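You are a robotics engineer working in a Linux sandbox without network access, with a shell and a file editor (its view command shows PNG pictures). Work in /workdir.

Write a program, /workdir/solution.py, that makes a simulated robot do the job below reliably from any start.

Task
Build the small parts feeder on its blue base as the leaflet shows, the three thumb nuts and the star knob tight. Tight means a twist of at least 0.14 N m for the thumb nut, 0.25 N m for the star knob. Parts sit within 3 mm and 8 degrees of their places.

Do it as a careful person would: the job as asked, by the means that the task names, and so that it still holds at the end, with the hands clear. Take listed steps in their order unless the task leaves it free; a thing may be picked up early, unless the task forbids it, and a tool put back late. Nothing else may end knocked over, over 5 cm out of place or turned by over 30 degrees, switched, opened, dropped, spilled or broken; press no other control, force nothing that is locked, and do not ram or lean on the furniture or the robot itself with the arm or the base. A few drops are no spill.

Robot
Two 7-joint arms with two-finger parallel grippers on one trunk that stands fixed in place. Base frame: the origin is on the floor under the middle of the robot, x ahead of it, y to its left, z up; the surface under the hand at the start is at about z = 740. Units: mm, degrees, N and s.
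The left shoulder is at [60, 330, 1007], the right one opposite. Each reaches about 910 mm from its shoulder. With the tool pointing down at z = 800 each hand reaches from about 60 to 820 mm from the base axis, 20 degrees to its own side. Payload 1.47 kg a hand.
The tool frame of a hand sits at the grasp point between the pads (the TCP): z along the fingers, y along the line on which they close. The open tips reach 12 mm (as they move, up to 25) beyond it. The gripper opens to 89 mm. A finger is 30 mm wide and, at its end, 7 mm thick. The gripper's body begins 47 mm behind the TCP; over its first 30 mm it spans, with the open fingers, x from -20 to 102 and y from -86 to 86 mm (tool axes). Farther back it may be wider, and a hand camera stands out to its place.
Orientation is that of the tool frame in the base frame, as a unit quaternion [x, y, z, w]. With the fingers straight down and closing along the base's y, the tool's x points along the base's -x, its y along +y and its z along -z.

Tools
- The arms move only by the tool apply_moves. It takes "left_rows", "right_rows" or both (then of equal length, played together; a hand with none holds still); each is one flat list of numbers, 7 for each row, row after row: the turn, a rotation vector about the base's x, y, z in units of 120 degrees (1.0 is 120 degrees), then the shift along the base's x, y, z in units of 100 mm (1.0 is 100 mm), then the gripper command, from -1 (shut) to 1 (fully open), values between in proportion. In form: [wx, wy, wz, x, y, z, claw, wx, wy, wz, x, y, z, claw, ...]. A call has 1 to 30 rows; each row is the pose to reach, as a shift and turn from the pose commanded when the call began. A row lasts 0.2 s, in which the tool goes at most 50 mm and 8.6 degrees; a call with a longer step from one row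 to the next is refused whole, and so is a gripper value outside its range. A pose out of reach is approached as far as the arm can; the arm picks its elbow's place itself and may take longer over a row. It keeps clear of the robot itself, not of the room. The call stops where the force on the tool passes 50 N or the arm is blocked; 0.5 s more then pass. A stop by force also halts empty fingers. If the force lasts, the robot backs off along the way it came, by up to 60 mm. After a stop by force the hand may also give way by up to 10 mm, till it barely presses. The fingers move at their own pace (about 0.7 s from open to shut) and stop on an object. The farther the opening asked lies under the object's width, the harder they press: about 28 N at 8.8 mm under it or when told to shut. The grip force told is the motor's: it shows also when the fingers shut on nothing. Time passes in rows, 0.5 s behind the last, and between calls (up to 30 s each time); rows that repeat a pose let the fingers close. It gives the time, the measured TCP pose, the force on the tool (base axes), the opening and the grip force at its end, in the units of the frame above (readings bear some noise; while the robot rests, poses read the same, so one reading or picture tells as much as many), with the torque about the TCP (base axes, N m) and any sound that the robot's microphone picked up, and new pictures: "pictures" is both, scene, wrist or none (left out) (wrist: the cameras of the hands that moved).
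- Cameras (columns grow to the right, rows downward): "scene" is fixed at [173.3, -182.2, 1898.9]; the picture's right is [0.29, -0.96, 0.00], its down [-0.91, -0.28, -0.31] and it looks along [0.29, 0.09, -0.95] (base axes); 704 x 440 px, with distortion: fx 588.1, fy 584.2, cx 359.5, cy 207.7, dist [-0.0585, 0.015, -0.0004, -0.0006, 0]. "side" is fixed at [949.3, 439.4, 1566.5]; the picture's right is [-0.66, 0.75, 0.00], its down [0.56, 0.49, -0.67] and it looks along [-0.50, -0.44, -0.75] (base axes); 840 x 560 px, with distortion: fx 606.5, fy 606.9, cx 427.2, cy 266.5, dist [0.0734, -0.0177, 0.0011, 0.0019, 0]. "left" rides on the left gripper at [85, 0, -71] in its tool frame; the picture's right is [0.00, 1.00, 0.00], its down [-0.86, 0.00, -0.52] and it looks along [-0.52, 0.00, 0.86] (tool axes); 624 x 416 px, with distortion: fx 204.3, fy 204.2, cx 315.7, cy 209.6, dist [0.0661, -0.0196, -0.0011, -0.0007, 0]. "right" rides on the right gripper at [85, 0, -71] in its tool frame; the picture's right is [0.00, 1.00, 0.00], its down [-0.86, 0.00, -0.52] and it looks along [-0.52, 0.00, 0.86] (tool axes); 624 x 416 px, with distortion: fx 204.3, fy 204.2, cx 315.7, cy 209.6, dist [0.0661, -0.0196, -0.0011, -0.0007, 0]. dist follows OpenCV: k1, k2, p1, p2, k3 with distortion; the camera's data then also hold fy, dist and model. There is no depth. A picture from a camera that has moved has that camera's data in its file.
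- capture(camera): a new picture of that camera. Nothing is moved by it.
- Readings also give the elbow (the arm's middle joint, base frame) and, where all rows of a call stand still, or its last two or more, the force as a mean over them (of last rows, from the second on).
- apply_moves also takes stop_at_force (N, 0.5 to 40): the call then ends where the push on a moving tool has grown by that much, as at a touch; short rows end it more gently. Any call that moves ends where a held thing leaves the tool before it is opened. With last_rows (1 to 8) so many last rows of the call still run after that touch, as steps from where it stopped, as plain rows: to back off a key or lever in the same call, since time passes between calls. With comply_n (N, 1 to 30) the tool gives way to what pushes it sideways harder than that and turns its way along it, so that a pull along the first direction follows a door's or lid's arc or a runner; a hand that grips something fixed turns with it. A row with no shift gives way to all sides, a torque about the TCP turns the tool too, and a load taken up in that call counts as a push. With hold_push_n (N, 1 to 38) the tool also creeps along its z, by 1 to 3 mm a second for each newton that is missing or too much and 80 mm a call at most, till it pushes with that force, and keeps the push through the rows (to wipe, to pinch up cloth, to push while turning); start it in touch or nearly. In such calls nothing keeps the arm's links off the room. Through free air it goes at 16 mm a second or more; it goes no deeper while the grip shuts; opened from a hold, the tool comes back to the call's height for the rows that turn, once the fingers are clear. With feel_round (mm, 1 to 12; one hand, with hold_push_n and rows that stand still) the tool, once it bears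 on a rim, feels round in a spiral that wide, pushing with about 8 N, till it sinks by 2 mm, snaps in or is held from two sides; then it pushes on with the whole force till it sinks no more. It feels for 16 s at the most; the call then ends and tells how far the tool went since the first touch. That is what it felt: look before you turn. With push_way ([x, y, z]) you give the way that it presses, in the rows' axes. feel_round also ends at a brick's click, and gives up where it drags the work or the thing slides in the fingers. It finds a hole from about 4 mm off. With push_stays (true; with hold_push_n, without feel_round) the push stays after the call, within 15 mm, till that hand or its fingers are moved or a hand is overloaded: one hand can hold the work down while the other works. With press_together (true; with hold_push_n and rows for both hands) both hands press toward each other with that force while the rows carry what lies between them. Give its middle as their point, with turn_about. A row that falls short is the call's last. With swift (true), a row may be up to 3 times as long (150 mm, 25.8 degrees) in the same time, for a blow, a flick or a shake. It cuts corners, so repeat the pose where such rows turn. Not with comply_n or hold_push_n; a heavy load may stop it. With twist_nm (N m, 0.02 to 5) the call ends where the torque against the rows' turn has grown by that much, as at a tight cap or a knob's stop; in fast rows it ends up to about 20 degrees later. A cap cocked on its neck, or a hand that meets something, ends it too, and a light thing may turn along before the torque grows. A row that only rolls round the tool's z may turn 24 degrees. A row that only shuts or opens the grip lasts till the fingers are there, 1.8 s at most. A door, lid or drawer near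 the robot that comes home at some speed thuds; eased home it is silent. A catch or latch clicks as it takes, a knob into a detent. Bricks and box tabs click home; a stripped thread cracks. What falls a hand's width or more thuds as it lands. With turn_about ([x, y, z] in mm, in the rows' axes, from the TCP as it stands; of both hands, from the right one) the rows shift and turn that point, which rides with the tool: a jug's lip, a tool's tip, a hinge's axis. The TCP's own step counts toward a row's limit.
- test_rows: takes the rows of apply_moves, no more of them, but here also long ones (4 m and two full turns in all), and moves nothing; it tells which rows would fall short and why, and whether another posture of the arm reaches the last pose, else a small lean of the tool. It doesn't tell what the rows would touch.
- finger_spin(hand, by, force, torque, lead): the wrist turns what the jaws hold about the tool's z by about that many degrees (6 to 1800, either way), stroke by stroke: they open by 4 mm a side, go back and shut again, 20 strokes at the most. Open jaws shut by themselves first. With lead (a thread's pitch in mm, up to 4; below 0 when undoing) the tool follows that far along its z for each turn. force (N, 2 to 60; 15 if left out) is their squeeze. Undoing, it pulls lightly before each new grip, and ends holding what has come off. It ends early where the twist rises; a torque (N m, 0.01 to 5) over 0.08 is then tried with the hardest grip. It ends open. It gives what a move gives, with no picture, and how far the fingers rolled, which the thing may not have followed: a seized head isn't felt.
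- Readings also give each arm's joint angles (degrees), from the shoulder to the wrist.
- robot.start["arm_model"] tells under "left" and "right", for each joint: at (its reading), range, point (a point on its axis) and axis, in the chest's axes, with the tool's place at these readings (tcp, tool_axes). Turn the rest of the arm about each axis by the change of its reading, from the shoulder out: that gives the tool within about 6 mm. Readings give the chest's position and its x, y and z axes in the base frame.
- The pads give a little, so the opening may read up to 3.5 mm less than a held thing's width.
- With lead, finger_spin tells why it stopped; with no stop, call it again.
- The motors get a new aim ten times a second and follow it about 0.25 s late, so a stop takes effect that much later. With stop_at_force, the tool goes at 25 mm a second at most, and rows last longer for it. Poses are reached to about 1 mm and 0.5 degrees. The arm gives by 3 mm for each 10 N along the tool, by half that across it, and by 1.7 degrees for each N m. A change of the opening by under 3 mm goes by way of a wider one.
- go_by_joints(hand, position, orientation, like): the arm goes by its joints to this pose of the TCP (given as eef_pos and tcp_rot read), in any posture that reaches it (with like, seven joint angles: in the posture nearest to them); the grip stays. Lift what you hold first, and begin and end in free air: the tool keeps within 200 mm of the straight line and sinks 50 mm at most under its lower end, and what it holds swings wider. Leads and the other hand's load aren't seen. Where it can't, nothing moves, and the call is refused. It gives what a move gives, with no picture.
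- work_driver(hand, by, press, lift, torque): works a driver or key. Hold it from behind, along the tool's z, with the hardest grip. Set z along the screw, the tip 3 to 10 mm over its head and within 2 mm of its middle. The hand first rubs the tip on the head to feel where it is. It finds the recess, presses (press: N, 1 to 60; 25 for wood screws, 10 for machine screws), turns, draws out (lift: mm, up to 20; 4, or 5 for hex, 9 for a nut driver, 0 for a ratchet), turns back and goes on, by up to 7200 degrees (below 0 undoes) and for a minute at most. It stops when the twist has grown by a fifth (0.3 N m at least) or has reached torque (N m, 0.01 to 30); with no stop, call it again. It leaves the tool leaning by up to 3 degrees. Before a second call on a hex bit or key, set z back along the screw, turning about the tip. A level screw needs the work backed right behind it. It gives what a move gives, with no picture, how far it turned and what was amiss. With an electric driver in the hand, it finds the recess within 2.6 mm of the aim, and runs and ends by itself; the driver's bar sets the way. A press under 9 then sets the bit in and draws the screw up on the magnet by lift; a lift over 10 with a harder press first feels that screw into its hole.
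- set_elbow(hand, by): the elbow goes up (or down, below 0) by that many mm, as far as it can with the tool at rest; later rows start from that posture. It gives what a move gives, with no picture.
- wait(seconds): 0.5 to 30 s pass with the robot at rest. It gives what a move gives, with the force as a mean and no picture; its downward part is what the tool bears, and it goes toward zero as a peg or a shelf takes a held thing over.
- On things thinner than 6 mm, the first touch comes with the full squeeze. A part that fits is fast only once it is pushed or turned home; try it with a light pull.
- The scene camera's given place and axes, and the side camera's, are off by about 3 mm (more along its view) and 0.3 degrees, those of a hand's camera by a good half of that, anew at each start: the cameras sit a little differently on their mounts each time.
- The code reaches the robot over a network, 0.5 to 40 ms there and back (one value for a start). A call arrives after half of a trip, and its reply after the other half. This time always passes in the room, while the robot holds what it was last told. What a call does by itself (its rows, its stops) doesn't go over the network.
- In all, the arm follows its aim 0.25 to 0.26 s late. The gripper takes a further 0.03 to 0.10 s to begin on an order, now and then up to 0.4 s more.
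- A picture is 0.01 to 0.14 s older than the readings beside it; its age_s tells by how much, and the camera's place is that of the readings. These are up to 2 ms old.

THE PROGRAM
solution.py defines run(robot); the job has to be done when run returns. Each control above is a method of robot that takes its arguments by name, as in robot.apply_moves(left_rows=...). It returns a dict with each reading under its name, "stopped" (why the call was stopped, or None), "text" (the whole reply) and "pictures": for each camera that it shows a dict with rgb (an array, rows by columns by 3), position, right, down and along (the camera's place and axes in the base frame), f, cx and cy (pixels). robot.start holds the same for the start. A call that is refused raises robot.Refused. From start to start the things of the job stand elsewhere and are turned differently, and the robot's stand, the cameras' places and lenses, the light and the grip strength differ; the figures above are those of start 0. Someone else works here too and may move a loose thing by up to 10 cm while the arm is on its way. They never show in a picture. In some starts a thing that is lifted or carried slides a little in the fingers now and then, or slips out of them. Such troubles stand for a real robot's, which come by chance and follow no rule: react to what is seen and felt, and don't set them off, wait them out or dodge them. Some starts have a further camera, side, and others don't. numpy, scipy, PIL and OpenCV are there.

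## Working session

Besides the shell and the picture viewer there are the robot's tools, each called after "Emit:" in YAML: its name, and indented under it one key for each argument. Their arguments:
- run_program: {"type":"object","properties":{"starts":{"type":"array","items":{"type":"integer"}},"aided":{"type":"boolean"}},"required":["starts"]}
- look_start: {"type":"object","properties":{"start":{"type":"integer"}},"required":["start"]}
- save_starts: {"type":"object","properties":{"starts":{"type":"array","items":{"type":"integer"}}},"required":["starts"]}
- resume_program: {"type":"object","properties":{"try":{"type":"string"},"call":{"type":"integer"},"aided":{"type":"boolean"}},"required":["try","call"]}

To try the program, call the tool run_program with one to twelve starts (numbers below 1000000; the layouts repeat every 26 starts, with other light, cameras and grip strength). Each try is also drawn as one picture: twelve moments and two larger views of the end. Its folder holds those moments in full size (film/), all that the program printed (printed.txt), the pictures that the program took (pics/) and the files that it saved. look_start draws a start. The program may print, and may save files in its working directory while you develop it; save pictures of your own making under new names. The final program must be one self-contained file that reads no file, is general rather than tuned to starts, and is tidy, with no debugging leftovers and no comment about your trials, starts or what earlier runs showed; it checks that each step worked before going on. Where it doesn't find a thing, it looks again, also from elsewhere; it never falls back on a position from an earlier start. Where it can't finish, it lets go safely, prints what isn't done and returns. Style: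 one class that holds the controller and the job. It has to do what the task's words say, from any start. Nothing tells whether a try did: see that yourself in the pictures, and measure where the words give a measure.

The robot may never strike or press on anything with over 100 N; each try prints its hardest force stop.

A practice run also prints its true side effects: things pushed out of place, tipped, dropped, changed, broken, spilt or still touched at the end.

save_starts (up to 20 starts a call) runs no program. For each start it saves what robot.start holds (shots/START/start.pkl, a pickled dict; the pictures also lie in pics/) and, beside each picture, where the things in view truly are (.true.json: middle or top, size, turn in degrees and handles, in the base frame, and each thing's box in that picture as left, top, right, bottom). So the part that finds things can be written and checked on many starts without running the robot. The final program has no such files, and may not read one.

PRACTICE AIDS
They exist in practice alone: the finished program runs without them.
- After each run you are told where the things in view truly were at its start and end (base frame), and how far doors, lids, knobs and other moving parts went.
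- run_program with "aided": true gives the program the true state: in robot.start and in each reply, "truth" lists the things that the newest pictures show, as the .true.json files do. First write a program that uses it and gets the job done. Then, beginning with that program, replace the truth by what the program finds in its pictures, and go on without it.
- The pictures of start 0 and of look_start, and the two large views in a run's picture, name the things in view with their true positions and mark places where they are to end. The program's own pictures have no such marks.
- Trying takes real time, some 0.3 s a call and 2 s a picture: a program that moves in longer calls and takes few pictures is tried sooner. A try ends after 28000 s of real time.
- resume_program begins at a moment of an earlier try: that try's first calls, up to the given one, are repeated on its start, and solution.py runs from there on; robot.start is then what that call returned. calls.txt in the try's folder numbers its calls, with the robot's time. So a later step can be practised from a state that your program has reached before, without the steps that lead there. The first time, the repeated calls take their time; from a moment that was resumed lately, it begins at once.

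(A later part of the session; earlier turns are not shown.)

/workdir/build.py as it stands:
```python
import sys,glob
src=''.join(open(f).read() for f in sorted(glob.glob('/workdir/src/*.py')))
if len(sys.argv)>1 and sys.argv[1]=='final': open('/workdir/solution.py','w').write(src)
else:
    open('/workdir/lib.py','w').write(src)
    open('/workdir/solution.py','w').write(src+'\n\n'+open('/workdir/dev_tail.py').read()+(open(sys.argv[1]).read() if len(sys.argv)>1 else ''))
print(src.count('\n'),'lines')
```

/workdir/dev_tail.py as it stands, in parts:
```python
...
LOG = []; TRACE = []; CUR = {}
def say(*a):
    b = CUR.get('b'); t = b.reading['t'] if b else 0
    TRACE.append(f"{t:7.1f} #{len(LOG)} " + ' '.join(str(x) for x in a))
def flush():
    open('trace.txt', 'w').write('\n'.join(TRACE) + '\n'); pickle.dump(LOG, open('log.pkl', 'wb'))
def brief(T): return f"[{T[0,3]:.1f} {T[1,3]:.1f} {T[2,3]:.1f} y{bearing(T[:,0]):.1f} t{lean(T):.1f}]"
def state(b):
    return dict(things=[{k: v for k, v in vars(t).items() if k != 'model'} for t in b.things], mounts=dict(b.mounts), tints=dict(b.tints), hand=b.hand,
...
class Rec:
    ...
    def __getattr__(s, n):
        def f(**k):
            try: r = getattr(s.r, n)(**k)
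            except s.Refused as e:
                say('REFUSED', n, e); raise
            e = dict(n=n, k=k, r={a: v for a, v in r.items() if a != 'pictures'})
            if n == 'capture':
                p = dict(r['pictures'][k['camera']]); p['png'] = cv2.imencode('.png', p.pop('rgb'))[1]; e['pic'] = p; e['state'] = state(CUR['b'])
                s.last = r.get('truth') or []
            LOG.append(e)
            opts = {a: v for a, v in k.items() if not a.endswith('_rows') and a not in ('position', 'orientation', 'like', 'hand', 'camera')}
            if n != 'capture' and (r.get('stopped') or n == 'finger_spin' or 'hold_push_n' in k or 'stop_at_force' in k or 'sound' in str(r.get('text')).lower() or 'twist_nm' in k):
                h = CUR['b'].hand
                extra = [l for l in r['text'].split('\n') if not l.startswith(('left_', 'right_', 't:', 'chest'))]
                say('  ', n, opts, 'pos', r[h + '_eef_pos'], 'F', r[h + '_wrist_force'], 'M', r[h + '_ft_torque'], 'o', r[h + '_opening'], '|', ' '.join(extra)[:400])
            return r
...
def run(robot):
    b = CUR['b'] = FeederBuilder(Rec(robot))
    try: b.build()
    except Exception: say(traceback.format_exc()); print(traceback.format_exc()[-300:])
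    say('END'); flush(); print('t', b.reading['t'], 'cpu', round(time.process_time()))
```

```bash
cd /workdir; export OMP_NUM_THREADS=1 OPENBLAS_NUM_THREADS=1; python3 build.py; ls v/*.pkl; (time python3 plantest.py 27 49) 2>&1 | cut -c1-220; ls runs; ps aux --sort=-rss | head
```

```text
1623 lines
v/found26.pkl
v/found27.pkl
v/found40.pkl
v/found43.pkl
v/found45.pkl
v/found49.pkl
== 27
thumb nut REST [509 -403 759 y-55 t169] right c31.3 g2.0 w18.8 take[509 -418 770 y-84 t172] c1.6 o33 leave[310 -674 766 y150 t105] c1.6 goal[303 -670 750 y-120 t90] 3.2s
thumb nut REST [303 -670 749 y-53 t90] right c10.6 g1.2 w18.8 take[285 -660 769 y150 t180] c1.3 o33 leave[314 -676 766 y150 t105] c1.9 goal[303 -670 742 y-30 t15] 0.9s
== 49
thumb nut REST [623 -78 755 y54 t174] right c36.3 g2.6 w18.8 take[629 -83 769 y-36 t174] c2.5 o27 leave[340 300 764 y-0 t105] c1.8 goal[352 300 754 y90 t105] 2.2s
thumb nut REST [352 300 749 y180 t90] left c10.7 g1.2 w18.8 take[372 300 769 y-0 t180] c1.4 o33 leave[409 422 766 y-120 t105] c1.3 goal[402 410 742 y60 t15] 0.6s
air jet REST [515 -95 749 y-44 t90] left c51.4 g3.4 w18 take[516 -93 775 y-133 t150] c3.4 o32 leave[660 259 775 y-133 t150] c1.2 goal[659 257 750 y-44 t90] 2.0s
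air jet REST [659 257 749 y-44 t90] left c10.4 g3.0 w34.5 take[686 275 769 y45 t165] c1.8 o48 leave[651 277 772 y-90 t105] c1.2 goal[659 257 740 y-180 t0] 0.3s
track wiper REST [455 -197 748 y-94 t87] left c47.6 g1.4 w34 take[470 -204 769 y86 t177] c1.7 o48 leave[665 271 770 y86 t177] c1.2 goal[649 278 750 y-94 t87] 0.5s
track wiper REST [649 278 749 y-94 t90] left c9.9 g3.0 w36 take[676 267 769 y-4 t165] c1.7 o50 leave[640 307 768 y-90 t105] c1.2 goal[649 288 740 y-180 t0] 0.3s

real	0m31.104s
user	0m30.895s
sys	0m0.188s
003_start0
004_start0
005_start0
006_start26
006_start27
006_start28
006_start29
007_start31
007_start34
007_start36
007_start37
007_start40
007_start41
007_start42
007_start43
007_start44
007_start45
007_start49
007_start50
008_start0
008_start1
008_start12
008_start17
008_start4
008_start7
USER       PID %CPU %MEM    VSZ   RSS TTY      STAT START   TIME COMMAND
root         1  0.5  0.3  64996 12900 ?        S<Ll 22:19   0:08 /process_api --firecracker-init --addr 0.0.0.0:2024 --max-ws-buffer-size 32768 --block-local-connections --log-vsock-port 5002 --control-vsock-port 5001 --listen-vsock-port 2024 --tcp-readiness-only --auth-required
agent      686  0.0  0.1   6000  5024 ?        Ss   22:20   0:00 bash /dev/fd/3
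agent     1116  0.0  0.1   7112  4188 ?        R    22:43   0:00 ps aux --sort=-rss
agent     1107  0.0  0.0   6000  3260 ?        S    22:42   0:00 bash /dev/fd/3
agent     1117  0.0  0.0   7696  3192 ?        S    22:43   0:00 head
agent     1108  0.0  0.0   5740  2964 ?        S    22:42   0:00 bash /dev/fd/3
root         2  0.0  0.0      0     0 ?        S    22:19   0:00 [kthreadd]
```

```bash
cd /workdir; cat > mon.sh <<'EOF'
#!/bin/bash
# logs free memory and the biggest processes every 10 s
while true; do echo "$(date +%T) $(free -m | awk '/Mem/{print $3}')MB $(ps -eo rss,pcpu,comm --sort=-rss | sed -n 2,4p | awk '{printf "%s:%dMB/%s ",$3,$1/1024,$2}')" >> /workdir/mon.log; sleep 10; done
EOF
chmod +x mon.sh; nohup ./mon.sh >/dev/null 2>&1 &
python3 - <<'EOF'
import re
s=open('/workdir/dev_tail.py').read()
s=s.replace("""    open('trace.txt', 'w').write('\\n'.join(TRACE) + '\\n'); pickle.dump(LOG, open('log.pkl', 'wb'))""","""    open('trace.txt', 'w').write('\\n'.join(TRACE) + '\\n')""")
s=s.replace("            LOG.append(e)\n","            LOG.append(n)\n            with open('log.pkl', 'ab') as fh: pickle.dump(e, fh)\n")
s=s.replace("""    TRACE.append(f"{t:7.1f} #{len(LOG)} " + ' '.join(str(x) for x in a))""","""    TRACE.append(f"{t:7.1f} #{len(LOG)} " + ' '.join(str(x) for x in a)); flush()""")
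s=s.replace("print('t', b.reading['t'], 'cpu', round(time.process_time()))","import resource; print('t', b.reading['t'], 'cpu', round(time.process_time()), 'MB', resource.getrusage(0).ru_maxrss // 1024)")
open('/workdir/dev_tail.py','w').write(s)
EOF
python3 build.py
```

```text
1623 lines
```

Emit:
run_program:
  starts: [1]
  aided: true

```text
start 1: the program ran to its end; ended at 1598 s after 820 calls; force stops 1, the hardest at 50 N; side effects: none; picture: runs/009_start1/film.png
truly, at the start (base frame, mm): feeder base middle [492.0, -161.0, 757.0], turned 87.0 degrees; magnet coil middle [475.0, 150.0, 773.0], turned 131.0 degrees; spring pack middle [517.0, -35.0, 784.0], turned 32.0 degrees; spring pack middle [430.0, 57.0, 784.0], turned 137.0 degrees; spring pack middle [309.0, -40.0, 792.0], turned 131.0 degrees; drive plate middle [411.0, 306.0, 777.0], turned 136.0 degrees; drive cover middle [676.0, 271.0, 784.0], turned 130.0 degrees; small feeder bowl middle [468.0, -536.0, 762.0], turned -3.0 degrees; centre cone middle [588.0, 42.0, 749.0], turned -104.0 degrees; clamp washer middle [342.0, -305.0, 758.0], turned -90.0 degrees; track wiper middle [637.0, -347.0, 757.0], turned 33.0 degrees; air jet middle [636.0, -420.0, 757.0], turned -41.0 degrees; light gate middle [634.0, -97.0, 757.0], turned -117.0 degrees; thumb nut middle [298.0, -365.0, 747.0], turned 31.0 degrees; thumb nut middle [509.0, -404.0, 747.0], turned -106.0 degrees; thumb nut middle [382.0, 131.0, 747.0], turned 179.0 degrees
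truly, at the end (base frame, mm): feeder base middle [470.0, -174.0, 757.0], turned 60.0 degrees; magnet coil middle [467.0, -172.0, 797.0], turned 60.0 degrees; spring pack middle [533.0, -179.0, 788.0], turned -61.0 degrees; spring pack middle [432.0, -138.0, 813.0], turned 61.0 degrees; spring pack middle [479.0, -219.0, 814.0], turned 179.0 degrees; drive plate middle [495.0, -154.0, 864.0], turned 62.0 degrees; drive cover middle [606.0, 369.0, 784.0], turned 136.0 degrees; small feeder bowl middle [594.0, -346.0, 773.0], turned 117.0 degrees; centre cone middle [454.0, -187.0, 859.0], turned -104.0 degrees; clamp washer middle [341.0, -308.0, 759.0], turned -101.0 degrees; track wiper middle [693.0, -294.0, 757.0], turned 89.0 degrees; air jet middle [651.0, -431.0, 757.0], turned -44.0 degrees; light gate middle [634.0, -97.0, 757.0], turned -117.0 degrees; thumb nut middle [311.0, 205.0, 750.0], turned 161.0 degrees; thumb nut middle [484.0, -212.0, 853.0], turned -30.0 degrees; thumb nut middle [447.0, -126.0, 848.0], turned 134.0 degrees
Stopped: the clamp washer is not to be found. Not done: clamp washer, star knob, light gate, air jet, track wiper.
t 1598.3 cpu 254 MB 351
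```

```bash
cd /workdir; tail -5 mon.log; awk '{print $2}' mon.log | sort -n | tail -1; sed -n '10p;40p;80p' mon.log; ls runs/009_start1; wc runs/009_start1/trace.txt; head -c 14000 runs/009_start1/trace.txt
```

```text
23:23:02 327MB python3.13:16MB/0.5 python3.13:14MB/1.3 process_api:13MB/0.4 
23:23:12 322MB python3.13:14MB/1.3 process_api:13MB/0.4 bash:4MB/0.0 
23:23:22 323MB python3.13:14MB/1.3 process_api:13MB/0.4 bash:4MB/0.0 
23:23:32 321MB python3.13:14MB/1.3 process_api:12MB/0.4 bash:4MB/0.0 
23:23:42 311MB python3.13:14MB/1.3 process_api:12MB/0.4 bash:4MB/0.0 
613MB
22:45:32 310MB python3.13:14MB/1.3 process_api:12MB/0.5 bash:4MB/0.0 
22:50:34 573MB python3.13:301MB/37.7 python3.13:16MB/0.6 python3.13:14MB/1.3 
22:57:16 571MB python3.13:301MB/20.2 python3.13:16MB/0.7 python3.13:14MB/1.3 
calls.txt
film
film.png
log.pkl
pics
printed.txt
solution.py
trace.txt
  207  5161 31445 runs/009_start1/trace.txt
   21.3 #17 spot feeder base q1.18[490.3 -161.7 737.6 y85.9 t0.1]; q0.18[470.3 -525.1 741.7 y-66.6 t0.2] (2.3s)
   21.3 #17 spot leaflet q1.06[682.2 -137.4 740.3 y-2.4 t0.2] (2.7s)
   67.9 #44 calibrate 8 views base[488.9 -160.9 740.0 y87.4 t0.4] scene[-0.9   1.07 -2.13 -0.26 -0.24 -0.02] right[ 0.26  1.58 -5.04  0.02 -0.25 -0.04] left[-0.79  1.16 -1.74  0.02  0.06  0.01] side[ 0.06 -0.9  -2.42  0.1  -0.03  0.12] (3.8s)
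   94.4 #72 spot leaflet q1.29[689.8 -131.0 739.7 y-1.9 t0.2] (4.3s)
   94.4 #72 spot drive cover q1.36[677.7 270.4 740.9 y-1.8 t0.2]; q0.31[765.8 -254.3 741.0 y4.6 t0.1]; q0.29[768.0 -165.1 740.4 y3.1 t0.0] (2.1s)
   94.4 #72 spot feeder bowl q0.90[464.7 -533.1 740.1 y-3.3 t0.1]; q-0.04[411.2 301.1 740.2 y-120.0 t0.1] (4.6s)
   94.4 #72 spot drive plate q1.26[412.4 305.7 741.6 y135.6 t0.2]; q0.64[471.1 -534.8 740.5 y29.2 t0.0] (3.9s)
   94.4 #72 spot holders q1.08[341.6 -305.0 739.9 y0.0 t0.2] (8.1s)
   94.4 #72 spot magnet coil q1.08[476.3 149.9 741.6 y130.8 t0.1]; q-0.89[645.1 -427.9 759.3 y87.6 t58.5] (5.0s)
   94.4 #72 spot spring pack q0.84[309.2 -40.1 748.4 y133.1 t0.2]; q0.79[517.3 -35.0 740.3 y32.2 t0.2]; q0.60[429.1 58.3 739.7 y135.4 t0.2]; q-0.10[246.7 14.1 741.2 y-52.0 t0.0]; q-0.76[498.5 -425.0 828.7 y-179.8 t170.3] (12.3s)
   94.4 #72 spot light gate q1.25[627.9 -108.3 741.0 y61.8 t0.2]; q-0.07[573.5 -141.7 742.3 y-89.8 t20.2]; q-0.42[509.5 -404.1 739.3 y-73.7 t0.0] (6.5s)
   94.4 #72 spot track wiper q1.00[644.3 -342.9 741.0 y-149.8 t0.0]; q-0.70[714.7 -226.5 769.9 y-156.1 t0.0] (4.8s)
   94.4 #72 spot air jet q0.79[644.7 -426.0 741.1 y136.2 t0.0]; q-0.64[709.5 -246.4 746.0 y33.8 t54.8] (4.6s)
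   94.4 #72 spot thumb nut q1.22[508.6 -404.2 740.7 y-152.9 t0.0]; q1.07[298.6 -364.2 740.2 y-115.9 t0.0]; q0.97[383.9 131.3 741.4 y129.9 t0.0]; q0.25[584.9 -151.6 754.8 y161.8 t80.1]; q-0.33[697.8 -271.2 755.4 y1.3 t0.0] (8.0s)
   94.4 #72 spot centre cone q1.27[588.5 42.8 741.0 y-162.1 t0.2]; q0.28[717.7 54.3 763.7 y168.6 t56.2] (5.6s)
   94.4 #72 spot star knob q0.96[498.8 39.6 740.3 y26.3 t0.0]; q0.23[415.7 -498.2 805.9 y46.6 t178.1]; q0.08[245.4 -182.3 751.1 y-36.7 t40.0] (8.4s)
   94.4 #72 spot clamp washer q1.16[342.8 -305.9 756.2 y-12.6 t0.0] (1.4s)
   94.4 #72 plan_fit magnet coil left c2.3 w20 take[476.3 150.1 821.3 y-49.2 t179.9] o34 leave[489.6 -161.0 841.8 y-92.6 t179.6] o34 goal[489.0 -160.9 762.0 y87.4 t0.4] (0.1s)
  134.2 #81 inspect magnet coil left 3v q1.51[476.6 150.5 741.4 y131.7 t0.3] truth d[1.7 0.3 1.4] y131.0 t0 (3.6s)
  134.2 #81 plan_fit magnet coil left c2.3 w20 take[476.7 150.1 821.1 y-48.3 t179.7] o34 leave[489.6 -161.0 841.8 y-92.6 t179.6] o34 goal[489.0 -160.9 762.0 y87.4 t0.4] (0.1s)
  141.2 #88    apply_moves {'stop_at_force': 8} pos [477.3, 149.3, 820.1] F [-0.1, -0.6, 0.8] M [0.0, 0.02, -0.01] o 33.9 | left joints allow a turn about the tool's z of: [160.0, -200.0]
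  145.6 #94    apply_moves {'stop_at_force': 25} pos [475.9, 151.0, 832.1] F [0.3, 0.3, -4.9] M [0.01, 0.0, 0.05] o 20.0 | left joints allow a turn about the tool's z of: [150.0, -200.0]
  148.0 #95 pick magnet coil True o20.0 F[0.4, -0.4, -4.8] M[0.0, 0.0, 0.01] (0.6s)
  153.6 #99 check_grasp [-1.26 -0.33  1.2   0.5   0.75 -0.19] o20.0 (0.0s)
  154.8 #100 settle [ 0.02  0.2   0.34  0.18 -0.15 -0.01] (0.0s)
  155.5 #103    apply_moves {'stop_at_force': 5} pos [489.3, -161.1, 845.6] F [-0.9, -0.1, -3.1] M [0.01, -0.02, 0.01] o 20.0 | left joints allow a turn about the tool's z of: [150.0, -240.0] stopped in row 10 (left hand): the force on the tool changed by as much as was asked; the commanded pose now lies on the row's line, as far along as the tool got
  158.2 #104    apply_moves {'hold_push_n': 10, 'feel_round': 3, 'push_way': [0, 0, -1]} pos [488.7, -157.5, 846.4] F [-1.6, -5.9, 2.7] M [-0.29, 0.03, 0.08] o 20.0 | left joints allow a turn about the tool's z of: [150.0, -240.0] the left tool went since the first touch: [-0.2, 3.6, 0.9]
  175.3 #105    apply_moves {'hold_push_n': 15, 'push_way': [0, 0, -1]} pos [488.8, -157.8, 846.2] F [-4.8, -2.2, 10.6] M [0.1, 0.09, 0.15] o 20.0 | left joints allow a turn about the tool's z of: [150.0, -240.0]
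  181.7 #110 let_go  (0.0s)
  196.5 #120 verify magnet coil None off[ 1.03  0.2   1.43 -0.3  -1.12 -1.65] base[489.0 -160.8 740.0 y87.5 t0.4] truth d[ 1.6  0.4 -0.6] y87.0 t0 (2.3s)
  196.5 #120 fit === magnet coil done (9.6s)
  196.5 #120 plan_fit spring pack left c2.3 w22 take[305.0 -35.7 827.7 y-46.9 t179.8] o36 leave[435.6 -152.3 841.6 y-92.5 t179.6] o36 goal[434.9 -158.5 762.4 y87.5 t0.4] (0.1s)
  196.5 #120 plan_fit spring pack left c2.4 w22 take[522.6 -31.9 819.6 y32.2 t179.8] o36 leave[435.6 -152.3 841.6 y87.5 t179.6] o36 goal[434.9 -158.5 762.4 y87.5 t0.4] (0.1s)
  196.5 #120 plan_fit spring pack left c2.2 w22 take[424.4 62.6 818.9 y-44.6 t179.8] o36 leave[435.6 -152.3 841.6 y-92.5 t179.6] o36 goal[434.9 -158.5 762.4 y87.5 t0.4] (0.1s)
  210.8 #131 inspect spring pack left 3v q0.82[430.4 57.7 739.8 y136.7 t0.1] truth d[0.4 0.7 0.3] y137.0 t0 (3.4s)
  210.8 #131 plan_fit spring pack left c2.2 w22 take[425.7 62.0 819.1 y-43.3 t179.9] o36 leave[435.6 -152.3 841.6 y-92.5 t179.6] o36 goal[434.9 -158.5 762.4 y87.5 t0.4] (0.1s)
  217.7 #137    apply_moves {'stop_at_force': 8} pos [425.3, 61.9, 819.2] F [0.3, -0.5, -0.9] M [0.0, 0.01, 0.04] o 35.8 | left joints allow a turn about the tool's z of: [210.0, -180.0]
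  220.6 #141    apply_moves {'stop_at_force': 25} pos [425.7, 61.7, 830.8] F [0.4, -0.2, -1.7] M [0.02, 0.01, 0.02] o 21.9 | left joints allow a turn about the tool's z of: [170.0, -180.0]
  223.0 #142 pick spring pack True o21.9 F[0.3, -0.3, -1.3] M[-0.01, 0.0, -0.02] (0.5s)
  227.6 #146 check_grasp [-1.35 -0.61  0.88  0.03  0.65 -0.12] o21.9 (0.0s)
  232.3 #152 settle [ 0.39 -0.03  0.03 -0.01 -0.1   0.03] (0.0s)
  233.1 #155    apply_moves {'stop_at_force': 5} pos [435.5, -151.8, 850.9] F [-0.4, 0.0, -1.8] M [0.01, 0.0, 0.0] o 21.9 | left joints allow a turn about the tool's z of: [160.0, -240.0] stopped in row 6 (left hand): the force on the tool changed by as much as was asked; the commanded pose now lies on the row's line, as far along as the tool got
  235.0 #156    apply_moves {'hold_push_n': 10, 'feel_round': 3, 'push_way': [0, 0, -1]} pos [433.5, -149.1, 842.5] F [0.9, -3.0, 7.2] M [-0.17, 0.02, -0.02] o 21.9 | left joints allow a turn about the tool's z of: [160.0, -240.0] the left tool went since the first touch: [-2.3, 3.1, -1.1]
  252.5 #157    apply_moves {'hold_push_n': 15, 'push_way': [0, 0, -1]} pos [434.0, -149.4, 842.3] F [-0.1, -0.8, 13.3] M [0.09, 0.1, -0.03] o 21.9 | left joints allow a turn about the tool's z of: [160.0, -240.0]
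  258.9 #162 let_go  (0.0s)
  273.3 #172 verify spring pack None off[ 0.08  0.67  0.87 -0.49 -0.3   0.75] base[489.5 -160.8 740.0 y87.7 t0.3] truth d[ 1.   0.5 -0.3] y87.0 t0 (2.3s)
  273.3 #172 fit === spring pack done (7.8s)
  273.3 #172 plan_fit spring pack left c3.1 w22 take[305.0 -35.7 827.7 y-46.9 t179.8] o36 leave[509.7 -211.9 841.1 y27.7 t179.7] o36 goal[514.8 -208.9 761.8 y-152.3 t0.3] (0.1s)
  273.3 #172 plan_fit spring pack left c3.6 w22 take[522.6 -31.9 819.6 y32.2 t179.8] o36 leave[509.7 -211.9 841.1 y-152.3 t179.7] o36 goal[514.8 -208.9 761.8 y-152.3 t0.3] (0.1s)
  289.4 #184 inspect spring pack left 3v q0.80[310.5 -39.7 747.8 y130.8 t0.1] truth d[1.5 0.2 0.3] y131.0 t0 (2.7s)
  289.4 #184 plan_fit spring pack left c3.1 w22 take[306.3 -35.0 827.0 y-49.2 t179.9] o36 leave[509.7 -211.9 841.1 y27.7 t179.7] o36 goal[514.8 -208.9 761.8 y-152.3 t0.3] (0.1s)
  298.2 #193    apply_moves {'stop_at_force': 8} pos [306.9, -35.1, 827.1] F [-0.2, -0.6, 0.6] M [-0.02, 0.02, 0.02] o 35.9 | left joints allow a turn about the tool's z of: [180.0, -170.0]
  301.2 #197    apply_moves {'stop_at_force': 25} pos [306.4, -35.0, 838.7] F [-0.7, 0.5, -1.8] M [0.01, 0.02, 0.02] o 22.4 | left joints allow a turn about the tool's z of: [180.0, -170.0]
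  303.6 #198 pick spring pack True o22.4 F[-0.5, 0.4, -1.9] M[0.01, 0.02, -0.01] (0.5s)
  309.1 #202 check_grasp [ 0.2   0.09 -0.47 -0.74  0.61  0.17] o22.4 (0.0s)
  310.9 #203 settle [-0.12  0.16 -0.29 -0.06  0.04 -0.12] (0.0s)
  311.6 #206    apply_moves {'stop_at_force': 5} pos [510.5, -212.6, 852.8] F [-0.8, -0.2, -0.3] M [0.02, -0.01, 0.02] o 22.4 | left joints allow a turn about the tool's z of: [260.0, -100.0] stopped in row 7 (left hand): the force on the tool changed by as much as was asked; the commanded pose now lies on the row's line, as far along as the tool got
  313.7 #207    apply_moves {'hold_push_n': 10, 'feel_round': 3, 'push_way': [0, 0, -1]} pos [507.8, -211.4, 842.7] F [0.4, 0.2, 0.3] M [0.0, 0.0, -0.01] o 22.4 | left joints allow a turn about the tool's z of: [270.0, -100.0] the left tool went since the first touch: [-2.0, 0.5, -10.1] stopped in row 3 (left hand): it sank and bears again, or is held from two sides; the commanded pose is now the measured one
  318.1 #208    apply_moves {'hold_push_n': 15, 'push_way': [0, 0, -1]} pos [508.0, -211.9, 842.3] F [-5.3, 6.0, 14.2] M [0.29, 0.17, -0.02] o 22.4 | left joints allow a turn about the tool's z of: [270.0, -100.0]
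  324.6 #213 let_go  (0.0s)
  334.9 #223 verify spring pack None off[-0.92  0.21  2.32 -0.02 -0.42 -0.22] base[488.9 -160.4 740.1 y87.4 t0.3] truth d[0.8 0.3 0.7] y-153.0 t0 (2.3s)
  334.9 #223 fit === spring pack done (7.1s)
  334.9 #223 plan_fit spring pack left c2.7 w22 take[522.6 -31.9 819.6 y32.2 t179.8] o36 leave[523.9 -118.2 841.3 y-32.6 t179.7] o36 goal[518.3 -114.7 762.1 y-32.6 t0.3] (0.1s)
  347.8 #235 inspect spring pack left 3v q0.63[519.4 -34.2 739.6 y31.8 t0.2] truth d[2.4 0.7 0.1] y32.0 t0 (3.1s)
  347.8 #235 plan_fit spring pack left c2.7 w22 take[524.7 -31.1 818.9 y31.8 t179.8] o36 leave[523.9 -118.2 841.3 y-32.6 t179.7] o36 goal[518.3 -114.7 762.1 y-32.6 t0.3] (0.1s)
  354.6 #241    apply_moves {'stop_at_force': 8} pos [525.1, -31.5, 819.0] F [0.0, -0.2, 0.2] M [0.01, -0.03, -0.03] o 35.7 | left joints allow a turn about the tool's z of: [270.0, -140.0]
  357.6 #245    apply_moves {'stop_at_force': 25} pos [524.9, -31.3, 831.5] F [0.1, -0.1, -1.0] M [0.02, -0.01, 0.01] o 21.8 | left joints allow a turn about the tool's z of: [270.0, -140.0]
  360.0 #246 pick spring pack True o21.8 F[-1.4, 0.9, -1.8] M[0.01, -0.02, -0.02] (0.5s)
  362.7 #249 check_grasp [-1.17 -0.47 -1.04  0.4  -1.21  0.04] o21.8 (0.0s)
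  367.4 #255 settle [-0.85  0.14 -0.01 -0.07 -0.04 -0.28] (0.0s)
  368.1 #258    apply_moves {'stop_at_force': 5} pos [523.6, -118.4, 853.1] F [-0.9, 0.2, 0.1] M [0.01, 0.05, -0.04] o 21.8 | left joints allow a turn about the tool's z of: [210.0, -180.0] stopped in row 6 (left hand): the force on the tool changed by as much as was asked; the commanded pose now lies on the row's line, as far along as the tool got
  370.0 #259    apply_moves {'hold_push_n': 10, 'feel_round': 3, 'push_way': [0, 0, -1]} pos [525.7, -119.8, 845.3] F [1.0, -0.2, 0.4] M [-0.01, -0.04, -0.01] o 21.8 | left joints allow a turn about the tool's z of: [210.0, -180.0] the left tool went since the first touch: [1.8, -1.2, -7.6] stopped in row 3 (left hand): it sank and bears again, or is held from two sides; the commanded pose is now the measured one
  385.9 #260    apply_moves {'hold_push_n': 15, 'push_way': [0, 0, -1]} pos [530.0, -123.0, 840.8] F [4.5, -3.6, 9.8] M [0.03, -0.06, -0.04] o 21.8 | left joints allow a turn about the tool's z of: [210.0, -180.0]
  391.9 #265 let_go  (0.0s)
  403.2 #276 verify spring pack None off[-0.97  1.38 -0.26  1.78 -0.63  0.69] base[489.2 -160.9 740.1 y87.3 t0.3] truth d[-33.   21.2  18.3] y-33.0 t79 (2.5s)
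  403.2 #276 fit === spring pack done (7.1s)
  403.2 #276 plan_fit drive plate left c3.0 w40.4 take[412.4 305.7 778.7 y15.6 t179.8] o54 leave[489.8 -161.2 869.5 y-32.7 t179.7] o54 goal[489.6 -161.1 832.4 y87.3 t0.3] (0.3s)
  412.9 #285 inspect drive plate left 3v q1.45[412.5 305.5 741.2 y15.6 t0.2] truth d[ 1.4 -0.6  1.7] y136.0 t0 (1.9s)
  412.9 #285 plan_fit drive plate left c2.7 w40.4 take[412.4 305.4 778.3 y-134.4 t179.8] o54 leave[489.8 -161.2 869.5 y177.3 t179.7] o54 goal[489.6 -161.1 832.4 y-32.7 t0.3] (0.3s)
  421.2 #293    apply_moves {'stop_at_force': 8} pos [412.3, 304.1, 779.2] F [0.6, 0.1, -0.8] M [0.0, 0.05, -0.02] o 54.3 | left joints allow a turn about the tool's z of: [40.0, -300.0]
  426.2 #299    apply_moves {'stop_at_force': 25} pos [412.3, 305.6, 789.7] F [0.7, 0.0, -4.4] M [0.02, -0.03, 0.03] o 42.0 | left joints allow a turn about the tool's z of: [40.0, -300.0]
  428.7 #300 pick drive plate True o42.0 F[-0.2, -0.1, -4.7] M[0.0, -0.01, -0.03] (0.6s)
  434.4 #304 check_grasp [ 0.62  0.14 -0.25 -0.    0.27  0.01] o42.0 (0.0s)
  439.1 #310 settle [ 0.08  0.76  0.39  0.1  -0.01 -0.31] (0.0s)
  439.8 #313    apply_moves {'stop_at_force': 5} pos [490.4, -161.2, 873.1] F [-0.5, 0.4, -2.1] M [-0.13, -0.06, -0.04] o 42.0 | left joints allow a turn about the tool's z of: [50.0, -330.0] stopped in row 13 (left hand): the force on the tool changed by as much as was asked; the commanded pose now lies on the row's line, as far along as the tool got
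  443.2 #314    apply_moves {'hold_push_n': 10, 'feel_round': 3, 'push_way': [0, 0, -1]} pos [489.7, -161.3, 872.1] F [1.5, 1.4, 3.1] M [0.03, -0.01, -0.16] o 42.0 | left joints allow a turn about the tool's z of: [50.0, -330.0] the left tool went since the first touch: [-0.6, 0.1, -0.5]
  460.3 #315    apply_moves {'hold_push_n': 10, 'push_way': [0, 0, -1]} pos [489.6, -161.7, 872.0] F [1.9, 1.2, 5.5] M [-0.06, 0.05, -0.02] o 42.0 | left joints allow a turn about the tool's z of: [50.0, -330.0]
  466.8 #320 let_go  (0.0s)
  477.0 #329 verify drive plate None off[-0.87 -1.14 -0.17 -3.84  3.43 -0.95] base[489.2 -161.0 740.1 y87.2 t0.3] truth d[ 0.2 -1.8  0.6] y88.0 t8 (1.6s)
  477.0 #329 fit === drive plate done (6.9s)
  477.0 #329 plan_fit thumb nut right c4.1 w18.8 take[508.6 -404.2 772.0 y27.1 t180.0] o33 leave[435.8 -152.3 870.4 y57.2 t179.7] o33 goal[435.7 -152.3 839.1 y-122.8 t0.3] (0.4s)
  477.0 #329 plan_fit thum
```

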